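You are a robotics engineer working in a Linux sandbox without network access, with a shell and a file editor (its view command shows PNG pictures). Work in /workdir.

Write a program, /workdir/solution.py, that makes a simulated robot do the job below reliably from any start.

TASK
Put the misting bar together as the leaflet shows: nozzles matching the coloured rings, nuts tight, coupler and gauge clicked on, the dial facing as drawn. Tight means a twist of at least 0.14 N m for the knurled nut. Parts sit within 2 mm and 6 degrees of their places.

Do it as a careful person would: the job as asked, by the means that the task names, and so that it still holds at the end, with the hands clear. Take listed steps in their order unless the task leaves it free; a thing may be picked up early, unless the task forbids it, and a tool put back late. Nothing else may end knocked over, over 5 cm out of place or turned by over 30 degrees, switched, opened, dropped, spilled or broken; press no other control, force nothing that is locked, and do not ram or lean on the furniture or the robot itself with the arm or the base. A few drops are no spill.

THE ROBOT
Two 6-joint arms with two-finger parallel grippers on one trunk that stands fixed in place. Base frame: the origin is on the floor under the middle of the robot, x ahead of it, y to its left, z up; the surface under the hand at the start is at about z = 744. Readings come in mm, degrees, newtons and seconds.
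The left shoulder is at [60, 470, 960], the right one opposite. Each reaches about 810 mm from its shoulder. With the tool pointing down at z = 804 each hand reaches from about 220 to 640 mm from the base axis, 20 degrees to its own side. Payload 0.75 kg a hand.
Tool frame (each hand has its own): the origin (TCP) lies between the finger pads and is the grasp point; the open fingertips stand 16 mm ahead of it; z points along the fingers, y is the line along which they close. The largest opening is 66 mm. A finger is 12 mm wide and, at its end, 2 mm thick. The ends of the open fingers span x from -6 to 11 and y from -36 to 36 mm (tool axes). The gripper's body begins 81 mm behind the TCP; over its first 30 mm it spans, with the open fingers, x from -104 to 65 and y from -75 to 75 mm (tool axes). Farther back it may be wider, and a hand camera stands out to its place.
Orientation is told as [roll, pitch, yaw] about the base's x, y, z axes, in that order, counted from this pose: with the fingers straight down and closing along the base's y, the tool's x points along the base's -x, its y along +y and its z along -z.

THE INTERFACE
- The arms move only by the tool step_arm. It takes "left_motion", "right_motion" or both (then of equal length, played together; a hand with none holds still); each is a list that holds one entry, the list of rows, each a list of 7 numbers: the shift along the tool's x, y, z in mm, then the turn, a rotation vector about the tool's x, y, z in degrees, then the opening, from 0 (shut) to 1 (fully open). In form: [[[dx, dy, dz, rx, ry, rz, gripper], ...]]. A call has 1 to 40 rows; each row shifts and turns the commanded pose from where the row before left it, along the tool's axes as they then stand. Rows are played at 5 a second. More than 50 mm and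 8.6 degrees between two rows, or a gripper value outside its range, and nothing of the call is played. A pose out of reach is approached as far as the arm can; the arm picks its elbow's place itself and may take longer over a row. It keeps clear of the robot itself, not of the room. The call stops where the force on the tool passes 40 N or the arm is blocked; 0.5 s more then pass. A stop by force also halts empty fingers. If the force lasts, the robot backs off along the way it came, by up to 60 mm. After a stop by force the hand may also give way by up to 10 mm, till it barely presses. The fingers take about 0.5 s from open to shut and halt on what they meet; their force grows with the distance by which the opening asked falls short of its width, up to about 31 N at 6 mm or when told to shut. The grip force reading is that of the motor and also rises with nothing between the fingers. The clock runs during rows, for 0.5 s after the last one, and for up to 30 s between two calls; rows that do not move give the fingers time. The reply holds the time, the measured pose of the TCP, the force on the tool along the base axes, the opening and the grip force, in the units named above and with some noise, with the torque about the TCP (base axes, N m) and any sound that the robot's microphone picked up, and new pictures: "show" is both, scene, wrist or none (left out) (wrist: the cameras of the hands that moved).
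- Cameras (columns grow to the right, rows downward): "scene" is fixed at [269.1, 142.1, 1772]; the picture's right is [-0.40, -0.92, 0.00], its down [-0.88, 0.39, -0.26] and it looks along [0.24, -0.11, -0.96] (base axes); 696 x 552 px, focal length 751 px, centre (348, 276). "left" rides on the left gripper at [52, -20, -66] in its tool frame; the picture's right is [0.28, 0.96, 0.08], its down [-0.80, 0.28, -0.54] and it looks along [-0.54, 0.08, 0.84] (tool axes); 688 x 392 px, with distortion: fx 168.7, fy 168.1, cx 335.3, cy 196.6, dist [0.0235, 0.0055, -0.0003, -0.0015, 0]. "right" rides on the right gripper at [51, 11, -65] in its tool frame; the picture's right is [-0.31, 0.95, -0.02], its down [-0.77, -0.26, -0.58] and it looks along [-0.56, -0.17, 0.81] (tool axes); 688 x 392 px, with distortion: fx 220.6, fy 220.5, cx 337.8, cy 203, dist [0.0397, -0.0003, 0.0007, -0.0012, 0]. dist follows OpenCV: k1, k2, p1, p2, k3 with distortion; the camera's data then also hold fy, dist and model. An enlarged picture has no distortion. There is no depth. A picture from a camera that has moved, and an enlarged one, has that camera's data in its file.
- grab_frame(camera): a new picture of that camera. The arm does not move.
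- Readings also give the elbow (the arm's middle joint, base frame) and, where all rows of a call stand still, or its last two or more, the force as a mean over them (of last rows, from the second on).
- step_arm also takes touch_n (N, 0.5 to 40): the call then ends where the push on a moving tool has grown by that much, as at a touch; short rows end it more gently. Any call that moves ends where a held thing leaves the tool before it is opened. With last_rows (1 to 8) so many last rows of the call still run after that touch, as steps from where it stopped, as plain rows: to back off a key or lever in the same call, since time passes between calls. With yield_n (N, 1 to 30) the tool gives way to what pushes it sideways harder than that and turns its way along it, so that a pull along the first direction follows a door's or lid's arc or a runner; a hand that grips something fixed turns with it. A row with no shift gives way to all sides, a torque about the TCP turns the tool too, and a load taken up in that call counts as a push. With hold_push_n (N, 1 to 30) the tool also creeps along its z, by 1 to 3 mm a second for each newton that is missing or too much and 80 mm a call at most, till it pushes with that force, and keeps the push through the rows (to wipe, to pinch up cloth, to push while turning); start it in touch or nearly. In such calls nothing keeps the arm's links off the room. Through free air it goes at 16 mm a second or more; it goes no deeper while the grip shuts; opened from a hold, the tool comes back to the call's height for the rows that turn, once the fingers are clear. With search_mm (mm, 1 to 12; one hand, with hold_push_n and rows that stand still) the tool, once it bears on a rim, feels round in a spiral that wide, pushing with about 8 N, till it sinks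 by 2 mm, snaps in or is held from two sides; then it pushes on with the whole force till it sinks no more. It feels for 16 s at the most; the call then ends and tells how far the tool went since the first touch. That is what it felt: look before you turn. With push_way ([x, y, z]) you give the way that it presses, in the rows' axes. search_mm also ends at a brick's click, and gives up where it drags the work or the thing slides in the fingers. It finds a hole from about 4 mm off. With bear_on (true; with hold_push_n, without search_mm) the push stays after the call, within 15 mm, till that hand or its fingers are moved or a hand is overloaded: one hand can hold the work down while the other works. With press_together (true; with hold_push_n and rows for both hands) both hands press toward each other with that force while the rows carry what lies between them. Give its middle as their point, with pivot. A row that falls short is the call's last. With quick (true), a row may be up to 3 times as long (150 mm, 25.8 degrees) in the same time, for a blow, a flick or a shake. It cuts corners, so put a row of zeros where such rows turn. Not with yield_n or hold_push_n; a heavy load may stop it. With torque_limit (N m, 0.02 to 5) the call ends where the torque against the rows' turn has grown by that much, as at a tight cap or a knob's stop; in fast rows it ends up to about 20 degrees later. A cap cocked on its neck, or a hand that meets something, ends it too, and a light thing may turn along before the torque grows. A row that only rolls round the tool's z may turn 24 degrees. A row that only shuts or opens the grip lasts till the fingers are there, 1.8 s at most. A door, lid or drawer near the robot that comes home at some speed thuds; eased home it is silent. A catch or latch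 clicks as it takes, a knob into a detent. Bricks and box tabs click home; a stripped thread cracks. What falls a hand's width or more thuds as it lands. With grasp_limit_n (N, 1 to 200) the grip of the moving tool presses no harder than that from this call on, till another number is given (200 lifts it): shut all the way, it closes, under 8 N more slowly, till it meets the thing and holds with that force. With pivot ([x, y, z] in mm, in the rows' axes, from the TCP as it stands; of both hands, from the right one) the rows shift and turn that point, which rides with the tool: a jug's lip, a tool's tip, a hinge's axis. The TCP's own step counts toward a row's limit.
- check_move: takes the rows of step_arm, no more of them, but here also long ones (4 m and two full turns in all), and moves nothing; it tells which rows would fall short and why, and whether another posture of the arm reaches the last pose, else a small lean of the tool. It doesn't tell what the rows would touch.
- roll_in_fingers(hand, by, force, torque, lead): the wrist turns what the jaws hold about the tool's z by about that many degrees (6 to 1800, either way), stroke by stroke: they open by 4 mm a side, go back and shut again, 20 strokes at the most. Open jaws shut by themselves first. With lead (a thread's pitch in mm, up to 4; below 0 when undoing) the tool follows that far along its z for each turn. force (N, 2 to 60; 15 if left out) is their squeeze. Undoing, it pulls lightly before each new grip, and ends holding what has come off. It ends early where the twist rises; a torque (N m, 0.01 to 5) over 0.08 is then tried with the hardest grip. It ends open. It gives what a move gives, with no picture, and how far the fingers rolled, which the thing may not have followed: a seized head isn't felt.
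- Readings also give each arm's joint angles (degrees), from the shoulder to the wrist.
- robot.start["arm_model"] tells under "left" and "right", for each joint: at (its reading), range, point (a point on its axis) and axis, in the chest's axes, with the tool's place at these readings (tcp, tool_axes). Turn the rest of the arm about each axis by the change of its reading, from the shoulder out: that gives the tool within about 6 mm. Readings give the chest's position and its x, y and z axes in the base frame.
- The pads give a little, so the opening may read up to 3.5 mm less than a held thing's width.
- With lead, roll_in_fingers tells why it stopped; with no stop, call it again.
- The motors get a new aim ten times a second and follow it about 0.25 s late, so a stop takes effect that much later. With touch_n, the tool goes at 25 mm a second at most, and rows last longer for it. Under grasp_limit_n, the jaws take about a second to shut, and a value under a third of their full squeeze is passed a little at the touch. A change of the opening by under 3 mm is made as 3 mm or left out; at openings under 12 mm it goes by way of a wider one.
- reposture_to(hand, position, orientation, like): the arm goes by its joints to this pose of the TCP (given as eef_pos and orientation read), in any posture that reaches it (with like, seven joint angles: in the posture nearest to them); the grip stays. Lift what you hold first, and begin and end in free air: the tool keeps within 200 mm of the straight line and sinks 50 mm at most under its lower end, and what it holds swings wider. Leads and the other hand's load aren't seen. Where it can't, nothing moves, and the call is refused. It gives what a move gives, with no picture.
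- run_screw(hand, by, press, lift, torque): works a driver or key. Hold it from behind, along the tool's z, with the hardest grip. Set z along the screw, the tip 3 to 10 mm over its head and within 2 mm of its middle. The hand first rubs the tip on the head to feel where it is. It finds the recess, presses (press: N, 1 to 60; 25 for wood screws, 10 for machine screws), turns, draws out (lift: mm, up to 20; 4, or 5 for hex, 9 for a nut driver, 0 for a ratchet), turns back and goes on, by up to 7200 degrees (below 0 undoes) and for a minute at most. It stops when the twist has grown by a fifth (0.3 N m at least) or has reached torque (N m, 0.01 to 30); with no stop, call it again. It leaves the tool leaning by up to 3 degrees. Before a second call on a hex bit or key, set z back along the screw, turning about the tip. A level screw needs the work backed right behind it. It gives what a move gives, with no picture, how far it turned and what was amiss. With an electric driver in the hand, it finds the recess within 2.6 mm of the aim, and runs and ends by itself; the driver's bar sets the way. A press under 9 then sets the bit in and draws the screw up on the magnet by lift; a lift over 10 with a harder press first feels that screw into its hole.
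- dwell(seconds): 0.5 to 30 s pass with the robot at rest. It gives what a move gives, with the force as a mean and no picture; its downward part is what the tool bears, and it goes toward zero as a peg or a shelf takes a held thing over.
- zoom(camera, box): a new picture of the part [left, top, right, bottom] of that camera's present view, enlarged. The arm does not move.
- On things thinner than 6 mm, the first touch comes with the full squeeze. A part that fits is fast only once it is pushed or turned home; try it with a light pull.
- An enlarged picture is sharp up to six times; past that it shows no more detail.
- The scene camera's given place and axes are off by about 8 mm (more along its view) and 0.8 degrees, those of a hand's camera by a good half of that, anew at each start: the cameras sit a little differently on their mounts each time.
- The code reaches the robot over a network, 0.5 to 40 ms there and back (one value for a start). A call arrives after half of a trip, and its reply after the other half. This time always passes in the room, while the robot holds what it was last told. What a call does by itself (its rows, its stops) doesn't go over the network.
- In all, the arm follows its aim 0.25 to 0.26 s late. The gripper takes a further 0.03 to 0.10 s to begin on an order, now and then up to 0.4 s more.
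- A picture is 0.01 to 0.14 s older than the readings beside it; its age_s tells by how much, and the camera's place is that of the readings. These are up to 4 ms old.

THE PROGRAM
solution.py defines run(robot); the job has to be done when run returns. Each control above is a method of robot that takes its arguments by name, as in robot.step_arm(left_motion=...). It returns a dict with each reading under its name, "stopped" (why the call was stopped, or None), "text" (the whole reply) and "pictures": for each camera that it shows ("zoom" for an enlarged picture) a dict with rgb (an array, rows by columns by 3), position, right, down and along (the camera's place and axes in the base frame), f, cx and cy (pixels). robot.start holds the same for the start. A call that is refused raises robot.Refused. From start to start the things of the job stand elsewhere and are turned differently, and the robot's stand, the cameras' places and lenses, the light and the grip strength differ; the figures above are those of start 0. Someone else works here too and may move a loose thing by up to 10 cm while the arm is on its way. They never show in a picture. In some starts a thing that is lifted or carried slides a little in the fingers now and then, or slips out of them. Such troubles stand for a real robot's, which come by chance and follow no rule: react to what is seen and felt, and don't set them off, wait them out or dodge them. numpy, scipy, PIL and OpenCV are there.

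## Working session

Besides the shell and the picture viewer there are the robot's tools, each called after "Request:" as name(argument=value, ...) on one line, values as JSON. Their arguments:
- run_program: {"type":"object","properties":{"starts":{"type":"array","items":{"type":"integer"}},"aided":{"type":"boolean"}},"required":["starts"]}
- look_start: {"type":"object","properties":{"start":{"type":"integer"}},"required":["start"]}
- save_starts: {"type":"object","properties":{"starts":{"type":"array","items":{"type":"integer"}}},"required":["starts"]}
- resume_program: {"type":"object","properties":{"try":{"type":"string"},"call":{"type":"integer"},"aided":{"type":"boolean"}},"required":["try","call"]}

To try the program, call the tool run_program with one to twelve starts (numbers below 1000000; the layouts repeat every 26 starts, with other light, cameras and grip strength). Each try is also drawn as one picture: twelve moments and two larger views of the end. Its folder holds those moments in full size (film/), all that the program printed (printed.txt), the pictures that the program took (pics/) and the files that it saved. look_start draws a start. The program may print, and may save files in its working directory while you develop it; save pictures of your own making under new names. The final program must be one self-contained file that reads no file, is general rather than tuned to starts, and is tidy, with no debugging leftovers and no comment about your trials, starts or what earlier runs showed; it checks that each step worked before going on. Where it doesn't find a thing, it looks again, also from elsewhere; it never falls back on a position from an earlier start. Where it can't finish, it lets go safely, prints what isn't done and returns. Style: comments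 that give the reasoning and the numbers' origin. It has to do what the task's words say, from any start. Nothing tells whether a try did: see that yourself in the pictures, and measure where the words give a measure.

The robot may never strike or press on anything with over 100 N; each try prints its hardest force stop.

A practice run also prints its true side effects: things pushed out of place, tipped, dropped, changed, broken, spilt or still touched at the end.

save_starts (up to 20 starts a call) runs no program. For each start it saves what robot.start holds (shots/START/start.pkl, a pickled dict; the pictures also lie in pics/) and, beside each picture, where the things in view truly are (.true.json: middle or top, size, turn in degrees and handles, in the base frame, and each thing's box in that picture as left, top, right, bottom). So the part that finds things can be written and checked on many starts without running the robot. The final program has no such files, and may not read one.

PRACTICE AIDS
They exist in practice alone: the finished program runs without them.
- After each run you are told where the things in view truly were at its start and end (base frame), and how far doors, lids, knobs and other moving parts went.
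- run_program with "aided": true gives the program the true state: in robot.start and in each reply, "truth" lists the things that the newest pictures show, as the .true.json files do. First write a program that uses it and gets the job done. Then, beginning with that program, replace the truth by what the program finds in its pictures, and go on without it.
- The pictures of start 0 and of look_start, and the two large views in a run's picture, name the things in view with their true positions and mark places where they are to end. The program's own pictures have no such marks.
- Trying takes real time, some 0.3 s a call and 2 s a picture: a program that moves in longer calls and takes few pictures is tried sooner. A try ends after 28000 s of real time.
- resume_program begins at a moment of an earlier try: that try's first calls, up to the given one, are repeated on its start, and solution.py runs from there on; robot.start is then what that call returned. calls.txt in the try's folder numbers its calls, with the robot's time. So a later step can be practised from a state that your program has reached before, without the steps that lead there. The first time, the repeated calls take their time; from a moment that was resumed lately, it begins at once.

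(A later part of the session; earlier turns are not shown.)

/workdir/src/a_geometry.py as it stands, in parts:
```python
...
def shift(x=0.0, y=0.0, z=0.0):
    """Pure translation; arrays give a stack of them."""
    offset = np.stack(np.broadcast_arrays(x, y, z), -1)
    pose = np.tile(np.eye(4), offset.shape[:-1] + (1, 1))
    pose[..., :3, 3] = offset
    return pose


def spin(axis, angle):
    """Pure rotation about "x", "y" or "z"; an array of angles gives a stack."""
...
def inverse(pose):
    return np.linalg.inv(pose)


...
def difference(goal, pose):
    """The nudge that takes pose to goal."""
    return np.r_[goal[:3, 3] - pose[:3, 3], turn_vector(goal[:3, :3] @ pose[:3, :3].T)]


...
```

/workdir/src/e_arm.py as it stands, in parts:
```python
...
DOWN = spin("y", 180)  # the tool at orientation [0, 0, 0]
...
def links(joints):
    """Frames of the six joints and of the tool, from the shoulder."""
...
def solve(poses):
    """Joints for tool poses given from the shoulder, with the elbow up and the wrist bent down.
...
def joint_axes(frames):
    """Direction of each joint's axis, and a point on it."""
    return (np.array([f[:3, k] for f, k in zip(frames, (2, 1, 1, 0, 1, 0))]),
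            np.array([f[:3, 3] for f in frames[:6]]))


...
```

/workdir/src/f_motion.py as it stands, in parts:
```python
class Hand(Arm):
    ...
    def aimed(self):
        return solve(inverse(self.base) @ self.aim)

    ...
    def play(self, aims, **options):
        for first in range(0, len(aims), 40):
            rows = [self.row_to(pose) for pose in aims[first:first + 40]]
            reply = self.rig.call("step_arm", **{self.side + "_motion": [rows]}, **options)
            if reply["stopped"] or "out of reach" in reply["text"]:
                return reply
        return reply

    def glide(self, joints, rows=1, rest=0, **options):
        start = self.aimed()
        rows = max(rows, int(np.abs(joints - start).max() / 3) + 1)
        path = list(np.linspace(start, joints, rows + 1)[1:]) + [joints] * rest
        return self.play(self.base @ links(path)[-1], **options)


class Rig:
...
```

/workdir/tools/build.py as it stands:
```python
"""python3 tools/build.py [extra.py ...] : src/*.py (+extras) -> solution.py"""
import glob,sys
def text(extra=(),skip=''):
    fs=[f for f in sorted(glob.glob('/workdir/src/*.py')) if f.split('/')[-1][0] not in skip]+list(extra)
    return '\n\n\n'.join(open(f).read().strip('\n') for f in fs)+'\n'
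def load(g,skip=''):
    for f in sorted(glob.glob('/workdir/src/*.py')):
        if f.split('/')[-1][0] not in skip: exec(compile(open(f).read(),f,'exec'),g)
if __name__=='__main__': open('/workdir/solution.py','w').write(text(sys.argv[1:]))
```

View /workdir/v/a.png

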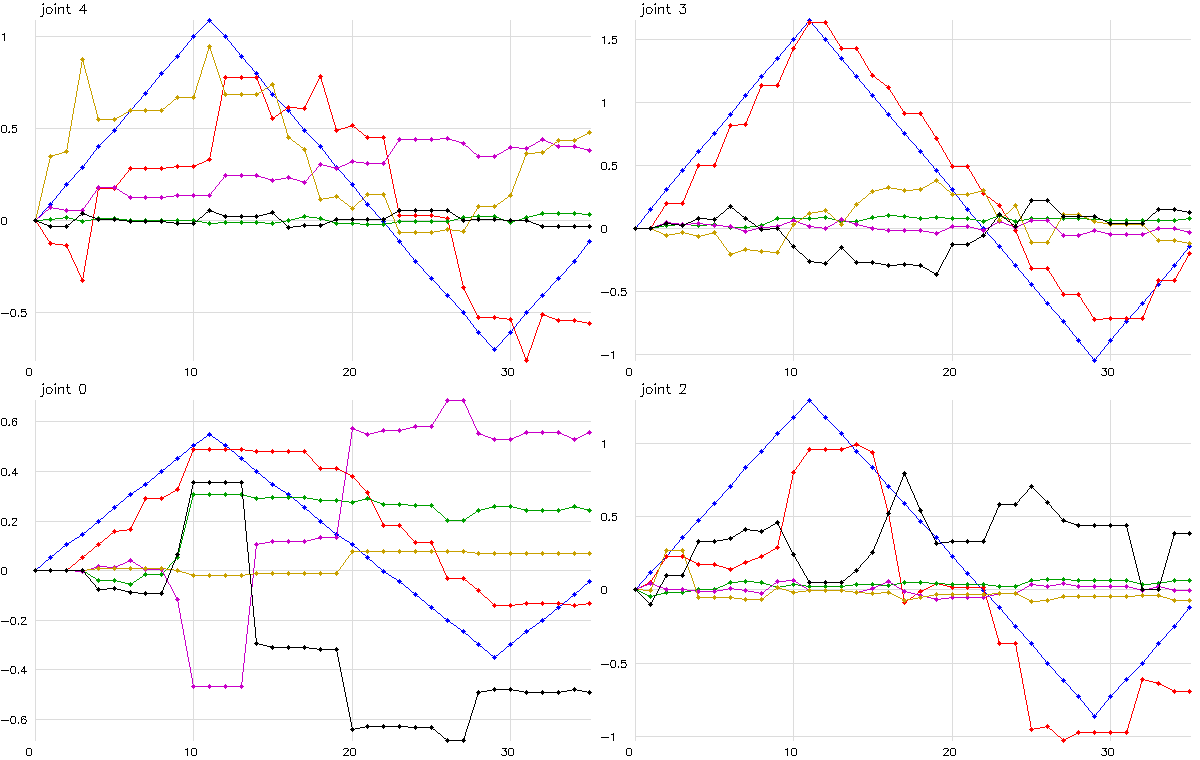

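```bash
cd /workdir && python3 - <<'E'
import pickle,glob,sys,numpy as np
sys.path.insert(0,'tools');import build;build.load(globals())
np.set_printoptions(precision=2,suppress=True,linewidth=220,floatmode='fixed',sign=' ')
d=pickle.load(open(sorted(glob.glob('runs/*/j.pkl'))[-1],'rb'))
for j in(0,4):
  for r in d[j][:30]:
    Z=spin('z',-d[j][0,0]);A=Z@links(r[:6])[-1];B=Z@links(r[6:])[-1];B0=Z@links(d[j][0,6:])[-1]
    print(r[6:]-r[:6],difference(B,A),difference(B,B0)[:3])
  print(d[j][0,:6])
E
sed -n '76,90p' runs/015_start1/calls.txt | cut -c1-200
```

```text
[ 0.01 -0.21 -0.27 -0.49  0.33  0.12] [ 0.19 -1.63  3.42 -0.49 -0.15 -0.05] [ 0.00  0.00  0.00]
[-0.04 -0.20 -0.30 -0.49  0.35  0.12] [ 0.24 -2.13  3.42 -0.49 -0.15 -0.10] [ 0.00  0.00  0.00]
[-0.10 -0.21 -0.28 -0.49  0.34  0.11] [ 0.20 -2.64  3.42 -0.49 -0.15 -0.15] [ 0.00  0.00  0.00]
[-0.09 -0.19 -0.30 -0.50  0.35  0.18] [ 0.25 -2.54  3.42 -0.49 -0.15 -0.20] [ 0.01  0.50  0.00]
[-0.09 -0.22 -0.31 -0.48  0.28  0.12] [ 0.53 -2.50  3.72 -0.48 -0.25 -0.15] [ 0.24  1.04  0.30]
[-0.09 -0.23 -0.29 -0.48  0.27  0.17] [ 0.49 -2.50  3.72 -0.48 -0.25 -0.20] [ 0.24  1.54  0.30]
[-0.13 -0.24 -0.28 -0.48  0.27  0.18] [ 0.49 -2.92  3.72 -0.48 -0.25 -0.25] [ 0.19  1.62  0.30]
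[-0.05 -0.21 -0.29 -0.49  0.26  0.31] [ 0.55 -2.13  3.52 -0.48 -0.25 -0.30] [ 0.30  2.82  0.10]
[-0.10 -0.20 -0.32 -0.49  0.27  0.31] [ 0.61 -2.63  3.52 -0.48 -0.25 -0.35] [ 0.30  2.82  0.10]
[-0.12 -0.14 -0.42 -0.50  0.41  0.24] [ 0.47 -2.83  3.52 -0.49 -0.15 -0.30] [ 0.21  3.12  0.10]
[-0.01  0.13 -0.79 -0.52  0.72  0.20] [ 0.69 -1.85  2.92 -0.51  0.05 -0.15] [ 0.37  4.59 -0.50]
[-0.05  0.11 -0.76 -0.52  0.70  0.21] [ 0.63 -2.26  2.92 -0.51  0.05 -0.20] [ 0.37  4.59 -0.50]
[-0.01  0.13 -0.79 -0.52  0.72  0.20] [ 0.69 -1.85  2.92 -0.51  0.05 -0.15] [ 0.37  4.59 -0.50]
[ 0.04  0.11 -0.76 -0.52  0.70  0.21] [ 0.63 -1.36  2.92 -0.51  0.05 -0.10] [ 0.37  4.59 -0.50]
[ 0.09  0.11 -0.22 -0.51  0.06  0.20] [ 0.59 -0.91  0.12 -0.50 -0.05 -0.05] [ 0.29  4.54 -3.30]
[ 0.14  0.10 -0.18 -0.51  0.03  0.21] [ 0.53 -0.41  0.02 -0.50 -0.05  0.00] [ 0.29  4.54 -3.40]
[ 0.18  0.11 -0.21 -0.51  0.05  0.20] [ 0.59 -0.00  0.02 -0.50 -0.05  0.05] [ 0.29  4.54 -3.40]
[ 0.24  0.10 -0.18 -0.51  0.03  0.20] [ 0.53  0.49  0.02 -0.50 -0.05  0.10] [ 0.29  4.54 -3.40]
[ 0.22  0.10 -0.19 -0.51  0.04  0.14] [ 0.55  0.36  0.02 -0.50 -0.05  0.15] [ 0.26  3.90 -3.40]
[ 0.27  0.09 -0.16 -0.51  0.03  0.14] [ 0.50  0.86  0.02 -0.50 -0.05  0.20] [ 0.26  3.90 -3.40]
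[ 0.28  0.09  0.25 -0.42 -0.28  0.09] [-0.17  1.24 -2.18 -0.41  0.06  0.25] [-0.46  3.87 -5.60]
[ 0.27  0.09  0.25 -0.42 -0.28  0.13] [-0.17  1.16 -2.18 -0.41  0.06  0.20] [-0.41  3.29 -5.60]
[ 0.19  0.08  0.25 -0.42 -0.27  0.10] [-0.18  0.38 -2.08 -0.41  0.06  0.15] [-0.47  2.01 -5.50]
[ 0.23  0.07  0.27 -0.42 -0.28  0.09] [-0.23  0.78 -2.08 -0.41  0.06  0.20] [-0.47  2.01 -5.50]
[ 0.22  0.08  0.26 -0.42 -0.28  0.13] [-0.21  0.65 -2.08 -0.41  0.06  0.15] [-0.50  1.37 -5.50]
[ 0.27  0.06  0.29 -0.42 -0.29  0.13] [-0.26  1.15 -2.08 -0.41  0.06  0.20] [-0.50  1.37 -5.50]
[ 0.18  0.02  0.37 -0.42 -0.33  0.09] [-0.43  0.26 -2.08 -0.41  0.06  0.15] [-0.72 -0.03 -5.50]
[ 0.22  0.01  0.39 -0.42 -0.34  0.08] [-0.48  0.66 -2.08 -0.41  0.06  0.20] [-0.72 -0.03 -5.50]
[ 0.23  0.06  0.23 -0.43 -0.13  0.13] [-0.57  0.69 -1.78 -0.42  0.16  0.15] [-0.87 -0.51 -5.20]
[ 0.22  0.06  0.23 -0.43 -0.13  0.08] [-0.57  0.60 -1.78 -0.42  0.16  0.20] [-0.82 -1.09 -5.20]
[-35.98  42.60  55.21   0.00  82.19  -6.03]
[-0.02 -0.57 -0.39 -0.33  0.13  0.12] [ 1.74 -1.31  7.48 -0.33 -0.84 -0.10] [ 0.00  0.00  0.00]
[-0.01 -0.49 -0.07 -0.36 -0.08  0.14] [ 1.06 -1.31  4.98 -0.36 -0.64 -0.10] [-1.08 -0.04 -2.50]
[-0.01 -0.51 -0.02 -0.36 -0.20  0.14] [ 1.31 -1.30  4.98 -0.36 -0.74 -0.10] [-1.14  0.04 -2.50]
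[-0.02 -0.50  0.46 -0.29 -0.49  0.12] [ 0.29 -1.18  2.38 -0.29 -0.53 -0.10] [-2.56  0.12 -5.10]
[-0.00 -0.39  0.16 -0.32 -0.10  0.14] [ 0.09 -1.14  2.88 -0.32 -0.33 -0.10] [-3.06  0.12 -4.60]
[-0.01 -0.37  0.13 -0.32 -0.19  0.13] [ 0.49 -1.20  2.87 -0.32 -0.43 -0.10] [-3.06  0.12 -4.60]
[-0.02 -0.45  0.20 -0.33 -0.19  0.12] [ 0.27 -1.30  3.17 -0.33 -0.43 -0.10] [-3.58 -0.01 -4.30]
[-0.02 -0.43  0.17 -0.33 -0.28  0.12] [ 0.68 -1.35  3.16 -0.33 -0.53 -0.10] [-3.58 -0.01 -4.30]
[-0.02 -0.44  0.20 -0.33 -0.39  0.12] [ 0.98 -1.32  3.16 -0.33 -0.63 -0.09] [-3.58 -0.01 -4.30]
[-0.01 -0.42  0.25 -0.34 -0.46  0.13] [ 1.01 -1.30  2.65 -0.34 -0.64 -0.09] [-3.94 -0.02 -4.80]
[-0.02 -0.43  0.27 -0.34 -0.57  0.12] [ 1.32 -1.36  2.65 -0.34 -0.74 -0.09] [-3.94 -0.02 -4.80]
[-0.03 -0.42  0.52 -0.27 -0.63  0.10] [ 0.44 -1.26  1.24 -0.27 -0.53 -0.09] [-5.22  0.04 -6.20]
[-0.03 -0.32  0.28 -0.30 -0.09  0.10] [-0.54 -1.36  1.55 -0.30 -0.13 -0.09] [-5.80 -0.01 -5.90]
[-0.03 -0.31  0.26 -0.30  0.02  0.11] [-0.85 -1.29  1.56 -0.30 -0.03 -0.09] [-5.80 -0.01 -5.90]
[-0.03 -0.32  0.29 -0.30  0.11  0.11] [-1.24 -1.33  1.56 -0.30  0.07 -0.09] [-5.80 -0.01 -5.90]
[-0.03 -0.34  0.31 -0.28 -0.00  0.10] [-0.96 -1.31  1.57 -0.28 -0.03 -0.09] [-5.22  0.04 -5.90]
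[-0.02 -0.33  0.06 -0.36  0.14  0.13] [-0.39 -1.41  2.87 -0.36 -0.13 -0.09] [-4.24 -0.12 -4.60]
[ 0.00 -0.35 -0.04 -0.35  0.25  0.14] [-0.37 -1.20  3.48 -0.35 -0.13 -0.09] [-3.92  0.12 -4.00]
[ 0.00 -0.27 -0.28 -0.35  0.51  0.14] [-0.36 -1.21  3.98 -0.35 -0.03 -0.10] [-3.50  0.05 -3.50]
[-0.03 -0.27 -0.29 -0.32  0.33  0.11] [ 0.32 -1.40  4.08 -0.32 -0.23 -0.10] [-2.52 -0.10 -3.40]
[-0.04 -0.25 -0.33 -0.32  0.45  0.10] [ 0.07 -1.46  4.09 -0.32 -0.13 -0.10] [-2.38 -0.12 -3.40]
[-0.03 -0.25 -0.27 -0.32  0.49  0.10] [-0.32 -1.45  3.79 -0.32 -0.03 -0.10] [-2.46 -0.18 -3.70]
[-0.04 -0.26 -0.25 -0.32  0.58  0.10] [-0.72 -1.49  3.79 -0.32  0.07 -0.10] [-2.46 -0.18 -3.70]
[-0.02 -0.11 -0.48 -0.27  0.27  0.11] [ 1.19 -1.16  3.59 -0.27 -0.33 -0.10] [-0.26  0.18 -3.90]
[-0.02 -0.10 -0.50 -0.27  0.38  0.12] [ 0.88 -1.09  3.59 -0.27 -0.23 -0.10] [-0.26  0.18 -3.90]
[-0.02 -0.12 -0.48 -0.27  0.47  0.11] [ 0.48 -1.13  3.59 -0.27 -0.13 -0.10] [-0.26  0.18 -3.90]
[-0.01 -0.11 -0.47 -0.27  0.54  0.12] [ 0.17 -1.06  3.49 -0.27 -0.04 -0.10] [-0.26  0.18 -4.00]
[ 0.00 -0.15 -0.45 -0.32  0.26  0.14] [ 1.13 -1.11  3.79 -0.32 -0.34 -0.10] [ 1.10  0.18 -3.70]
[ 0.00 -0.21 -0.35 -0.31  0.21  0.14] [ 0.92 -1.08  3.78 -0.31 -0.34 -0.10] [ 1.18  0.24 -3.70]
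[ 0.01 -0.22 -0.32 -0.31  0.30  0.15] [ 0.51 -1.02  3.78 -0.31 -0.24 -0.10] [ 1.18  0.24 -3.70]
[-36.03  42.59  55.21   0.00  82.29  -6.03]
76 60.4 s step_arm
77 61.1 s step_arm
78 61.8 s step_arm
79 62.6 s step_arm
80 63.3 s step_arm
81 64.0 s step_arm
82 64.8 s step_arm
83 65.5 s step_arm
84 66.3 s step_arm
85 67.0 s step_arm
86 67.7 s step_arm
87 68.5 s step_arm
88 69.2 s step_arm
89 69.9 s step_arm
90 70.7 s step_arm
```

```bash
cd /workdir && cat > exp/x_joint.py <<'E'
import pickle
def run(robot):
    rig=Rig(robot);a=rig.hands[0];out={}
    T=shift(500,150,900)@spin('z',-30)@DOWN
    a.glide(solve(inverse(a.base)@shift(z=40)@T));q=solve(inverse(a.base)@T);a.glide(q,6)
    for n,j,st in(('zero',4,0),('wrist',4,.1),('waist',0,.05),('zero2',0,0)):
        L=[]
        for k in ([1]*12+[-1]*12)[:24 if st else 8]:
            q[j]+=k*st;r=a.glide(q);L.append(np.r_[a.aimed(),a.joints,np.array(r['left_joint angles'])[[0,1,3,4,5,6]]*[-1,1,1,-1,1,-1],a.force,a.torque])
        out[n]=np.array(L)
    pickle.dump(out,open('j.pkl','wb'))
E
python3 tools/build.py exp/x_joint.py
```

```text
(no output)
```

Request:
run_program(starts=[1], aided=true)

```text
start 1: the program ran to its end; ended at 53 s after 66 calls; force stops 0; side effects: none; picture: runs/016_start1/film.png
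truly, at the start (base frame, mm): misting bar middle [521.0, 30.0, 779.0], turned -91.0 degrees; strainer middle [319.0, 237.0, 765.0], turned 176.0 degrees; red nozzle middle [607.0, 95.0, 756.0], turned 19.0 degrees; strainer middle [409.0, -73.0, 765.0], turned 21.0 degrees; yellow nozzle middle [297.0, 113.0, 756.0], turned -135.0 degrees; strainer middle [621.0, 193.0, 765.0], turned -19.0 degrees; green nozzle middle [412.0, -332.0, 756.0], turned 21.0 degrees; strainer middle [589.0, -112.0, 765.0], turned 92.0 degrees; green nozzle middle [397.0, 3.0, 756.0], turned 47.0 degrees; strainer middle [516.0, 334.0, 765.0], turned 86.0 degrees; yellow nozzle middle [374.0, -148.0, 756.0], turned 151.0 degrees; knurled nut middle [574.0, 346.0, 757.0], turned 176.0 degrees; knurled nut middle [608.0, -149.0, 757.0], turned 157.0 degrees; knurled nut middle [330.0, -141.0, 757.0], turned 108.0 degrees; knurled nut middle [629.0, -193.0, 757.0], turned 33.0 degrees; knurled nut middle [337.0, 17.0, 757.0], turned -113.0 degrees
truly, at the end (base frame, mm): misting bar middle [521.0, 30.0, 779.0], turned -91.0 degrees; strainer middle [319.0, 237.0, 765.0], turned 176.0 degrees; red nozzle middle [607.0, 95.0, 756.0], turned 19.0 degrees; strainer middle [409.0, -73.0, 765.0], turned 21.0 degrees; yellow nozzle middle [297.0, 113.0, 756.0], turned -135.0 degrees; strainer middle [621.0, 193.0, 765.0], turned -19.0 degrees; green nozzle middle [412.0, -332.0, 756.0], turned 21.0 degrees; strainer middle [589.0, -112.0, 765.0], turned 92.0 degrees; green nozzle middle [397.0, 3.0, 756.0], turned 47.0 degrees; yellow nozzle middle [374.0, -148.0, 756.0], turned 151.0 degrees; knurled nut middle [574.0, 346.0, 757.0], turned 176.0 degrees; knurled nut middle [608.0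, -149.0, 757.0], turned 157.0 degrees; knurled nut middle [330.0, -141.0, 757.0], turned 108.0 degrees; knurled nut middle [629.0, -193.0, 757.0], turned 33.0 degrees; knurled nut middle [337.0, 17.0, 757.0], turned -113.0 degrees; hose coupler middle [393.0, -286.0, 760.0], turned -97.0 degrees
```

```bash
cd /workdir && python3 - <<'E'
import pickle,glob,sys,numpy as np
sys.path.insert(0,'tools');import build;build.load(globals())
np.set_printoptions(precision=2,suppress=True,linewidth=220,floatmode='fixed',sign=' ')
d=pickle.load(open(sorted(glob.glob('runs/*/j.pkl'))[-1],'rb'))
for j in d:
  print(j)
  for r in d[j]:
    F=links(r[6:12]);ax,pt=joint_axes(F);tau=np.cross(ax,F[-1][:3,3]-pt)@r[18:21]/1000+ax@r[21:]
    print((r[6:12]-r[:6])[[0,1,2,4]],(r[12:18]-r[:6])[[0,1,2,4]],tau[[0,1,2,4]])
E
```

```text
zero
[-0.02 -0.56 -0.42  0.24] [ 0.02 -0.48 -0.54  0.32] [-0.56 -1.46 -1.12 -0.25]
[-0.02 -0.56 -0.42  0.24] [ 0.02 -0.48 -0.54  0.32] [-0.42 -1.41 -1.03 -0.17]
[-0.02 -0.56 -0.42  0.24] [ 0.02 -0.48 -0.54  0.32] [-0.45 -1.62 -1.14 -0.16]
[-0.02 -0.56 -0.42  0.24] [ 0.02 -0.48 -0.54  0.32] [ 0.36 -1.16 -0.94 -0.22]
[-0.02 -0.56 -0.42  0.24] [ 0.02 -0.48 -0.54  0.32] [-0.21 -1.28 -1.04 -0.26]
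[-0.02 -0.56 -0.42  0.24] [ 0.02 -0.48 -0.54  0.32] [ 0.02 -1.04 -0.72 -0.06]
[-0.02 -0.56 -0.42  0.24] [ 0.02 -0.48 -0.54  0.32] [-0.46 -1.56 -1.13 -0.17]
[-0.02 -0.56 -0.42  0.24] [ 0.02 -0.48 -0.54  0.32] [-0.45 -1.74 -1.36 -0.33]
wrist
[-0.02 -0.53 -0.08 -0.02] [ 0.03 -0.49 -0.21  0.11] [ 0.10 -1.02 -1.08 -0.41]
[-0.00 -0.52  0.01 -0.13] [ 0.03 -0.48 -0.03 -0.08] [-0.65 -0.30  0.28  0.40]
[-0.01 -0.53  0.03 -0.24] [ 0.02 -0.49 -0.01 -0.19] [ 0.13 -0.04  0.47  0.47]
[-0.01 -0.52  0.01 -0.33] [ 0.03 -0.48 -0.04 -0.28] [-0.05 -0.57 -0.25  0.07]
[ 0.08 -0.46 -0.05 -0.05] [ 0.03 -0.49 -0.01 -0.10] [-0.27  0.06  1.37  1.20]
[ 0.08 -0.44 -0.01 -0.12] [ 0.03 -0.48  0.06 -0.08] [-0.24 -1.21 -1.32 -0.56]
[ 0.09 -0.47  0.25 -0.34] [ 0.03 -0.49  0.19 -0.20] [ 0.10 -1.58 -1.56 -0.58]
[ 0.09 -0.46  0.22 -0.43] [ 0.02 -0.48  0.16 -0.28] [ 0.19 -1.35 -1.34 -0.50]
[ 0.08 -0.47  0.18  0.06] [ 0.03 -0.39  0.08  0.21] [ 0.22  0.52  2.07  1.63]
[ 0.09 -0.46  0.16 -0.03] [ 0.03 -0.38  0.06  0.12] [-0.26  0.26  1.39  1.22]
[ 0.08 -0.47  0.18 -0.14] [ 0.02 -0.39  0.08  0.01] [ 0.27 -0.76 -0.10  0.32]
[ 0.03 -0.42  0.05  0.15] [ 0.03 -0.38 -0.04  0.22] [ 0.14  1.28  3.05  2.19]
[ 0.03 -0.36  0.01  0.22] [ 0.02 -0.29 -0.12  0.31] [-0.03  0.95  2.71  2.02]
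[ 0.05 -0.06 -0.47  0.51] [ 0.03  0.02 -0.54  0.62] [-0.00  1.07  2.61  1.87]
[ 0.07 -0.06 -0.26  0.08] [ 0.03  0.01 -0.32  0.11] [ 0.17 -1.53 -1.64 -0.67]
[ 0.06  0.01 -0.31  0.17] [ 0.02  0.02 -0.24  0.12] [-0.16 -1.23 -1.22 -0.45]
[ 0.07 -0.05 -0.22  0.23] [ 0.03  0.01 -0.21  0.21] [-0.11  0.54  1.68  1.26]
[ 0.07  0.00 -0.30  0.47] [ 0.03  0.02 -0.24  0.42] [-0.25  1.30  2.48  1.63]
[ 0.07 -0.01 -0.28  0.55] [ 0.03  0.01 -0.21  0.51] [ 0.34  0.25  0.80  0.71]
[ 0.08 -0.02 -0.27  0.65] [ 0.03  0.02 -0.24  0.62] [-0.21  1.11  2.22  1.63]
[ 0.07 -0.03 -0.25  0.74] [ 0.02  0.01 -0.21  0.71] [ 0.10  0.62  2.06  1.71]
[ 0.08 -0.02 -0.27  0.85] [ 0.03  0.02 -0.23  0.82] [ 0.21  0.89  2.39  1.92]
[ 0.04  0.05 -0.39  0.39] [ 0.03  0.01 -0.31  0.41] [ 0.40 -0.85 -0.48  0.07]
[ 0.07  0.03 -0.31  0.33] [ 0.02  0.02 -0.34  0.42] [-0.25 -1.08 -1.00 -0.35]
waist
[ 0.03  0.04 -0.33  0.34] [-0.02  0.03 -0.36  0.43] [-0.32 -0.79 -0.53 -0.02]
[-0.03  0.04 -0.34  0.24] [-0.07  0.02 -0.33  0.32] [ 0.00 -1.13 -1.19 -0.48]
[-0.08 -0.02 -0.23  0.19] [-0.12  0.03 -0.26  0.33] [ 0.05  0.81  2.38  1.79]
[-0.12 -0.03 -0.20  0.18] [-0.17  0.02 -0.23  0.32] [ 0.16  1.06  2.32  1.59]
[-0.01 -0.06 -0.20  0.20] [-0.02  0.03 -0.26  0.33] [-0.12  0.64  1.53  1.09]
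[-0.00 -0.06 -0.19  0.20] [-0.07  0.02 -0.33  0.32] [ 0.35 -0.87 -0.51 -0.02]
[-0.05 -0.05 -0.22  0.21] [-0.12  0.03 -0.36  0.33] [ 0.04 -0.48 -0.34 -0.06]
[-0.04 -0.06 -0.19  0.20] [-0.07  0.02 -0.33  0.32] [-0.38  0.01  0.18  0.18]
[-0.10  0.05 -0.36  0.28] [-0.12  0.03 -0.36  0.33] [-0.20 -0.13  0.20  0.27]
[-0.15  0.04 -0.34  0.27] [-0.17  0.02 -0.23  0.32] [ 0.06  1.14  2.16  1.41]
[-0.20  0.05 -0.37  0.28] [-0.23  0.03 -0.26  0.33] [ 0.10  0.75  2.09  1.55]
[-0.14 -0.04 -0.22  0.23] [-0.17  0.02 -0.23  0.32] [-0.28  0.70  1.86  1.36]
[-0.09 -0.02 -0.25  0.24] [-0.13  0.03 -0.26  0.33] [-0.02  0.62  1.79  1.32]
[-0.05 -0.02 -0.25  0.24] [-0.07  0.02 -0.33  0.32] [-0.44 -0.90 -0.40  0.09]
[ 0.01 -0.01 -0.28  0.25] [-0.02  0.03 -0.36  0.33] [ 0.07 -0.45 -0.16  0.09]
[ 0.06 -0.02 -0.25  0.24] [ 0.03  0.02 -0.33  0.32] [ 0.07 -0.17  0.20  0.29]
[ 0.10 -0.00 -0.28  0.25] [ 0.08  0.03 -0.36  0.33] [-0.12 -0.34 -0.15  0.05]
[ 0.14  0.02 -0.26  0.31] [ 0.13  0.02 -0.23  0.32] [ 0.23 -1.79 -1.84 -0.74]
[ 0.13  0.03  0.12 -0.18] [ 0.08  0.03  0.04 -0.07] [ 0.14 -1.14 -1.65 -0.89]
[ 0.18  0.02  0.15 -0.19] [ 0.13  0.02  0.07 -0.08] [ 0.30 -0.89 -1.42 -0.80]
[ 0.22  0.03  0.12 -0.18] [ 0.18  0.03  0.04 -0.07] [ 0.08 -1.72 -1.90 -0.83]
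[ 0.21  0.01  0.16 -0.20] [ 0.23  0.02  0.17 -0.08] [ 0.32 -0.59 -0.50 -0.20]
[ 0.20  0.03  0.10 -0.16] [ 0.18  0.03  0.15 -0.07] [ 0.24 -0.72 -0.59 -0.20]
[ 0.17  0.01  0.14 -0.18] [ 0.12  0.02  0.17 -0.08] [ 0.68 -0.21 -0.51 -0.37]
zero2
[ 0.17  0.01  0.14 -0.18] [ 0.12  0.02  0.17 -0.08] [ 0.38 -0.36 -0.75 -0.56]
[ 0.17  0.01  0.14 -0.18] [ 0.12  0.02  0.17 -0.08] [ 0.02 -0.89 -0.89 -0.40]
[ 0.17  0.01  0.14 -0.18] [ 0.12  0.02  0.17 -0.08] [-0.03 -0.40 -0.67 -0.43]
[ 0.17  0.01  0.14 -0.18] [ 0.12  0.02  0.17 -0.08] [ 0.12 -0.56 -0.78 -0.48]
[ 0.17  0.01  0.14 -0.18] [ 0.12  0.02  0.17 -0.08] [-0.12 -0.55 -0.64 -0.33]
[ 0.17  0.01  0.14 -0.18] [ 0.12  0.02  0.17 -0.08] [-0.33 -0.22 -0.48 -0.35]
[ 0.17  0.01  0.14 -0.18] [ 0.12  0.02  0.17 -0.08] [ 0.52 -0.24 -0.57 -0.42]
[ 0.17  0.01  0.14 -0.18] [ 0.12  0.02  0.17 -0.08] [ 0.39 -0.94 -1.02 -0.51]
```

```bash
cd /workdir && python3 - <<'E'
import pickle,glob,sys,numpy as np
sys.path.insert(0,'tools');import build;build.load(globals())
np.set_printoptions(precision=3,suppress=True,linewidth=220,floatmode='fixed',sign=' ')
d=pickle.load(open(sorted(glob.glob('runs/*/j.pkl'))[-1],'rb'))
a=np.vstack([d['wrist'][-1:],d['waist']])
for p,r in zip(a,a[1:]):
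    A=links(p[:6])[-1];B=links(r[:6])[-1];S=inverse(A)@B;Z=spin('z',-r[0])[:3,:3]
    print(S[:3,3].round(1),(r-p)[[1,2,4]],(Z@r[18:21]).round(1),(Z@r[21:]).round(2))
E
```

```text
[-0.000  0.400  0.000] [-0.011  0.020 -0.009] [ 0.700 -0.700  1.600] [-0.040  0.130  0.060]
[-0.100  0.500 -0.000] [ 0.013 -0.023  0.010] [ 3.100  0.000  2.000] [-0.050  0.140 -0.010]
[ 0.000  0.500 -0.000] [-0.014  0.026 -0.012] [-9.600  0.200 -0.700] [-0.010 -0.130 -0.020]
[-0.100  0.400  0.000] [ 0.015 -0.028  0.013] [-8.800  0.300 -1.300] [-0.070 -0.160  0.000]
[ 0.000  0.500 -0.000] [-0.014  0.026 -0.012] [-5.900 -0.200 -0.700] [-0.040 -0.090  0.000]
[-0.100  0.500  0.000] [ 0.013 -0.023  0.010] [ 0.200  0.600  1.600] [-0.020  0.010  0.010]
[ 0.000  0.500 -0.000] [-0.014  0.026 -0.012] [ 0.500 -0.000  0.900] [-0.040  0.040  0.040]
[-0.100  0.400  0.000] [ 0.015 -0.028  0.013] [-0.800 -0.800  0.100] [-0.000  0.020  0.060]
[ 0.000  0.500 -0.000] [-0.014  0.026 -0.012] [-1.300 -0.300  0.400] [-0.010  0.020 -0.040]
[-0.100  0.500  0.000] [ 0.013 -0.023  0.010] [-7.700  0.100 -1.500] [-0.020 -0.130  0.000]
[ 0.000  0.500 -0.000] [-0.014  0.026 -0.012] [-8.300  0.300 -0.700] [-0.040 -0.120 -0.050]
[-0.100  0.400 -0.000] [ 0.015 -0.028  0.013] [-7.400 -0.500 -0.700] [-0.000 -0.110  0.000]
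[ 0.100 -0.400  0.000] [-0.015  0.028 -0.013] [-7.200 -0.000 -0.600] [-0.020 -0.130  0.000]
[-0.000 -0.500  0.000] [ 0.014 -0.026  0.012] [-0.400 -0.800  1.700] [-0.060  0.000 -0.010]
[ 0.100 -0.500 -0.000] [-0.012  0.023 -0.010] [-0.300  0.100  0.900] [-0.050  0.020  0.000]
[-0.000 -0.500  0.000] [ 0.014 -0.026  0.012] [-1.300  0.100  0.500] [-0.030  0.030 -0.010]
[ 0.100 -0.400 -0.000] [-0.015  0.028 -0.013] [-0.100 -0.200  0.700] [-0.060  0.030 -0.010]
[ 0.000 -0.500 -0.000] [ 0.014 -0.026  0.012] [ 4.500  0.400  3.100] [-0.050  0.160  0.010]
[ 0.100 -0.500  0.000] [-0.012  0.023 -0.010] [ 5.300  0.200  1.800] [ 0.030  0.160  0.020]
[ 0.000 -0.500  0.000] [ 0.014 -0.026  0.012] [ 4.800  0.500  1.400] [-0.030  0.160  0.020]
[ 0.100 -0.400  0.000] [-0.015  0.028 -0.013] [ 5.000  0.100  2.900] [-0.020  0.160  0.010]
[-0.000 -0.500 -0.000] [ 0.014 -0.026  0.012] [ 0.700  0.500  0.900] [ 0.030 -0.050  0.030]
[ 0.100 -0.500 -0.000] [-0.012  0.023 -0.010] [ 0.900  0.400  1.200] [-0.020 -0.010  0.010]
[-0.000 -0.400  0.000] [ 0.011 -0.021  0.009] [ 1.900  1.300  0.200] [-0.010  0.020 -0.010]
```

```bash
cd /workdir && cat > exp/x_joint.py <<'E'
import pickle
def run(robot):
    rig=Rig(robot);a=rig.hands[0];out={}
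    T=shift(500,150,900)@spin('z',-30)@DOWN
    a.glide(solve(inverse(a.base)@shift(z=40)@T));q=solve(inverse(a.base)@T);a.glide(q,6);Z=spin('z',q[0])[:3,:3]
    for n,v in(('tan',[0,.5,0]),('rad',[.5,0,0]),('z',[0,0,-1])):
        L=[]
        for k in ([1]*10+[-1]*10):
            r=a.play([shift(*(Z@v*k))@a.aim]);L.append(np.r_[a.aimed(),a.joints,np.array(r['left_joint angles'])[[0,1,3,4,5,6]]*[-1,1,1,-1,1,-1],a.force,a.torque])
        out[n]=np.array(L)
    pickle.dump(out,open('j.pkl','wb'))
E
python3 tools/build.py exp/x_joint.py
```

```text
(no output)
```

Request:
run_program(starts=[1], aided=true)

```text
start 1: the program ran to its end; ended at 50 s after 62 calls; force stops 0; side effects: none; picture: runs/017_start1/film.png
truly, at the start (base frame, mm): misting bar middle [521.0, 30.0, 779.0], turned -91.0 degrees; strainer middle [319.0, 237.0, 765.0], turned 176.0 degrees; red nozzle middle [607.0, 95.0, 756.0], turned 19.0 degrees; strainer middle [409.0, -73.0, 765.0], turned 21.0 degrees; yellow nozzle middle [297.0, 113.0, 756.0], turned -135.0 degrees; strainer middle [621.0, 193.0, 765.0], turned -19.0 degrees; green nozzle middle [412.0, -332.0, 756.0], turned 21.0 degrees; strainer middle [589.0, -112.0, 765.0], turned 92.0 degrees; green nozzle middle [397.0, 3.0, 756.0], turned 47.0 degrees; strainer middle [516.0, 334.0, 765.0], turned 86.0 degrees; yellow nozzle middle [374.0, -148.0, 756.0], turned 151.0 degrees; knurled nut middle [574.0, 346.0, 757.0], turned 176.0 degrees; knurled nut middle [608.0, -149.0, 757.0], turned 157.0 degrees; knurled nut middle [330.0, -141.0, 757.0], turned 108.0 degrees; knurled nut middle [629.0, -193.0, 757.0], turned 33.0 degrees; knurled nut middle [337.0, 17.0, 757.0], turned -113.0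 degrees
truly, at the end (base frame, mm): misting bar middle [521.0, 30.0, 779.0], turned -91.0 degrees; strainer middle [319.0, 237.0, 765.0], turned 176.0 degrees; red nozzle middle [607.0, 95.0, 756.0], turned 19.0 degrees; strainer middle [409.0, -73.0, 765.0], turned 21.0 degrees; yellow nozzle middle [297.0, 113.0, 756.0], turned -135.0 degrees; strainer middle [621.0, 193.0, 765.0], turned -19.0 degrees; green nozzle middle [412.0, -332.0, 756.0], turned 21.0 degrees; strainer middle [589.0, -112.0, 765.0], turned 92.0 degrees; green nozzle middle [397.0, 3.0, 756.0], turned 47.0 degrees; yellow nozzle middle [374.0, -148.0, 756.0], turned 151.0 degrees; knurled nut middle [574.0, 346.0, 757.0], turned 176.0 degrees; knurled nut middle [608.0, -149.0, 757.0], turned 157.0 degrees; knurled nut middle [330.0, -141.0, 757.0], turned 108.0 degrees; knurled nut middle [629.0, -193.0, 757.0], turned 33.0 degrees; knurled nut middle [337.0, 17.0, 757.0], turned -113.0 degrees; hose coupler middle [393.0, -286.0, 760.0], turned -97.0 degrees
```

```bash
cd /workdir && python3 - <<'E'
import pickle,glob,sys,numpy as np
sys.path.insert(0,'tools');import build;build.load(globals())
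np.set_printoptions(precision=2,suppress=True,linewidth=220,floatmode='fixed',sign=' ')
d=pickle.load(open(sorted(glob.glob('runs/*/j.pkl'))[-1],'rb'))
for j in d:
  print(j)
  for r in d[j]:
    Z=spin('z',-d[j][0,0]);B=Z@links(r[6:12])[-1];B0=Z@links(d[j][0,6:12])[-1]
    print((r[6:12]-r[:6])[[1,2,4]],difference(B,B0)[:3],(Z[:3,:3]@r[18:21]).round(0).astype(int))
E
```

```text
tan
[-0.57 -0.40  0.23] [ 0.00  0.00  0.00] [ 2 -1  3]
[-0.58 -0.37  0.22] [ 0.00  0.00  0.00] [ 2  0  3]
[-0.60 -0.35  0.21] [ 0.00  0.00  0.00] [ 1  0  4]
[-0.56 -0.24  0.17] [-0.27  0.54 -0.90] [ 2  0  2]
[-0.57 -0.22  0.15] [-0.27  0.54 -0.90] [ 2  0  2]
[-0.46 -0.16  0.18] [-0.66  1.25 -2.30] [-5  0  0]
[-0.43 -0.24  0.23] [-0.48  2.37 -2.20] [-5 -1  0]
[-0.49 -0.11  0.17] [-0.69  3.33 -2.20] [-4 -1  0]
[-0.50 -0.10  0.17] [-0.67  3.47 -2.20] [ 2  0  2]
[-0.57  0.09 -0.05] [-0.56  3.67 -2.50] [ 2  0  3]
[-0.54  0.05 -0.04] [-0.52  3.95 -2.60] [-1  0  1]
[-0.43 -0.13  0.13] [-0.52  3.95 -2.70] [ 1  1  2]
[-0.44 -0.12  0.12] [-0.60  3.89 -2.70] [ 1 -1  2]
[-0.43 -0.14  0.13] [-0.60  3.89 -2.70] [ 0  0  2]
[-0.38  0.02  0.03] [-1.02  3.96 -4.00] [ 1  0  2]
[-0.35 -0.02  0.04] [-0.96  3.88 -4.10] [ 2  0  1]
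[-0.27 -0.09  0.13] [-1.11  3.40 -4.50] [-4  0  1]
[-0.27 -0.07  0.12] [-1.19  3.34 -4.50] [-9  1  0]
[-0.32  0.00  0.09] [-1.39  2.08 -4.50] [-9  1 -1]
[-0.30 -0.02  0.10] [-1.39  2.08 -4.50] [-9  0  0]
rad
[-0.35 -0.05  0.17] [ 0.00  0.00  0.00] [-12   0  -1]
[-0.37  0.02  0.12] [ 0.42 -0.07 -0.20] [-10   0  -2]
[-0.50  0.29 -0.01] [ 0.42 -0.07 -0.30] [-10   0  -1]
[-0.58  0.37 -0.12] [ 1.04 -0.24 -0.00] [-11  -1  -1]
[-0.52  0.37 -0.17] [ 1.68 -0.26 -0.50] [-11   0  -1]
[-0.51  0.20 -0.02] [ 2.34 -0.15  0.20] [-11   1  -1]
[-0.65  0.46 -0.14] [ 2.34 -0.15  0.20] [-11   0  -2]
[-0.34  0.09  0.02] [ 3.50 -0.05 -0.80] [-11   1  -1]
[-0.48  0.35 -0.09] [ 3.50 -0.05 -0.80] [-11   0  -1]
[-0.62  0.61 -0.21] [ 3.50 -0.05 -0.80] [-13   0  -1]
[-0.48  0.35 -0.09] [ 3.50 -0.05 -0.80] [-11   0  -1]
[-0.34  0.09  0.02] [ 3.50 -0.05 -0.80] [-11   1  -1]
[-0.09 -0.15  0.12] [ 3.40 -0.25 -1.90] [ 4  0  2]
[ 0.04 -0.39  0.23] [ 3.37 -0.89 -1.90] [ 2  0  2]
[ 0.19 -0.62  0.40] [ 3.04 -1.12 -2.20] [ 4  0  2]
[ 0.32 -0.83  0.49] [ 2.99 -1.04 -2.30] [ 2  0  1]
[ 0.39 -0.37  0.15] [ 1.67 -0.76 -5.40] [ 6  0  2]
[ 0.62 -0.48  0.23] [ 1.09 -0.82 -7.00] [ 6  0  1]
[ 0.71 -0.57  0.23] [ 0.87 -0.85 -7.40] [ 7  0  1]
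[ 0.83 -0.59  0.33] [-0.03 -0.64 -8.40] [ 9  0  2]
z
[ 0.84 -0.66  0.50] [ 0.00  0.00  0.00] [ 8  1  1]
[ 0.79 -0.67  0.45] [ 0.28 -0.04 -0.50] [ 7 -1  1]
[ 0.75 -0.70  0.42] [ 0.56 -0.09 -1.00] [ 7 -1  2]
[ 0.64 -0.36  0.30] [-0.36 -0.01 -2.70] [ 6  0  1]
[ 0.58 -0.45  0.44] [-0.42  0.07 -2.70] [-2  1  0]
[ 0.61 -0.42  0.28] [ 0.00  0.00 -4.10] [ 6 -1  1]
[ 0.65 -0.66  0.49] [ 0.28 -0.04 -4.20] [ 6  0  2]
[ 0.52 -0.61  0.36] [ 0.64 -0.03 -4.30] [ 5 -1  2]
[ 0.57 -0.54  0.34] [ 0.34 -0.13 -6.10] [ 6 -1  2]
[ 0.47 -0.16  0.06] [-0.22 -0.04 -8.10] [ 6  0  2]
[ 0.57 -0.06 -0.04] [-0.42  0.07 -8.60] [ 8  1  2]
[ 0.59  0.10 -0.22] [-0.50  0.01 -8.60] [ 3 -1  0]
[ 0.62  0.24 -0.39] [-0.56  0.09 -8.60] [ 1 -1  0]
[ 0.64  0.40 -0.26] [-1.72 -0.01 -8.60] [-2  0 -2]
[ 0.71  0.46 -0.30] [-1.94 -0.05 -8.60] [ 0 -1 -1]
[ 0.67  0.66 -0.25] [-2.88 -0.12 -8.20] [-4 -1 -2]
[ 0.77  0.44 -0.23] [-2.10 -0.17 -7.00] [-6  0 -2]
[ 0.79  0.31 -0.02] [-2.28  0.07 -5.50] [-5  0 -3]
[ 0.84  0.23  0.01] [-2.08 -0.03 -4.60] [-5  1 -2]
[ 0.87  0.36 -0.15] [-2.08 -0.03 -4.60] [-5  0 -2]
```

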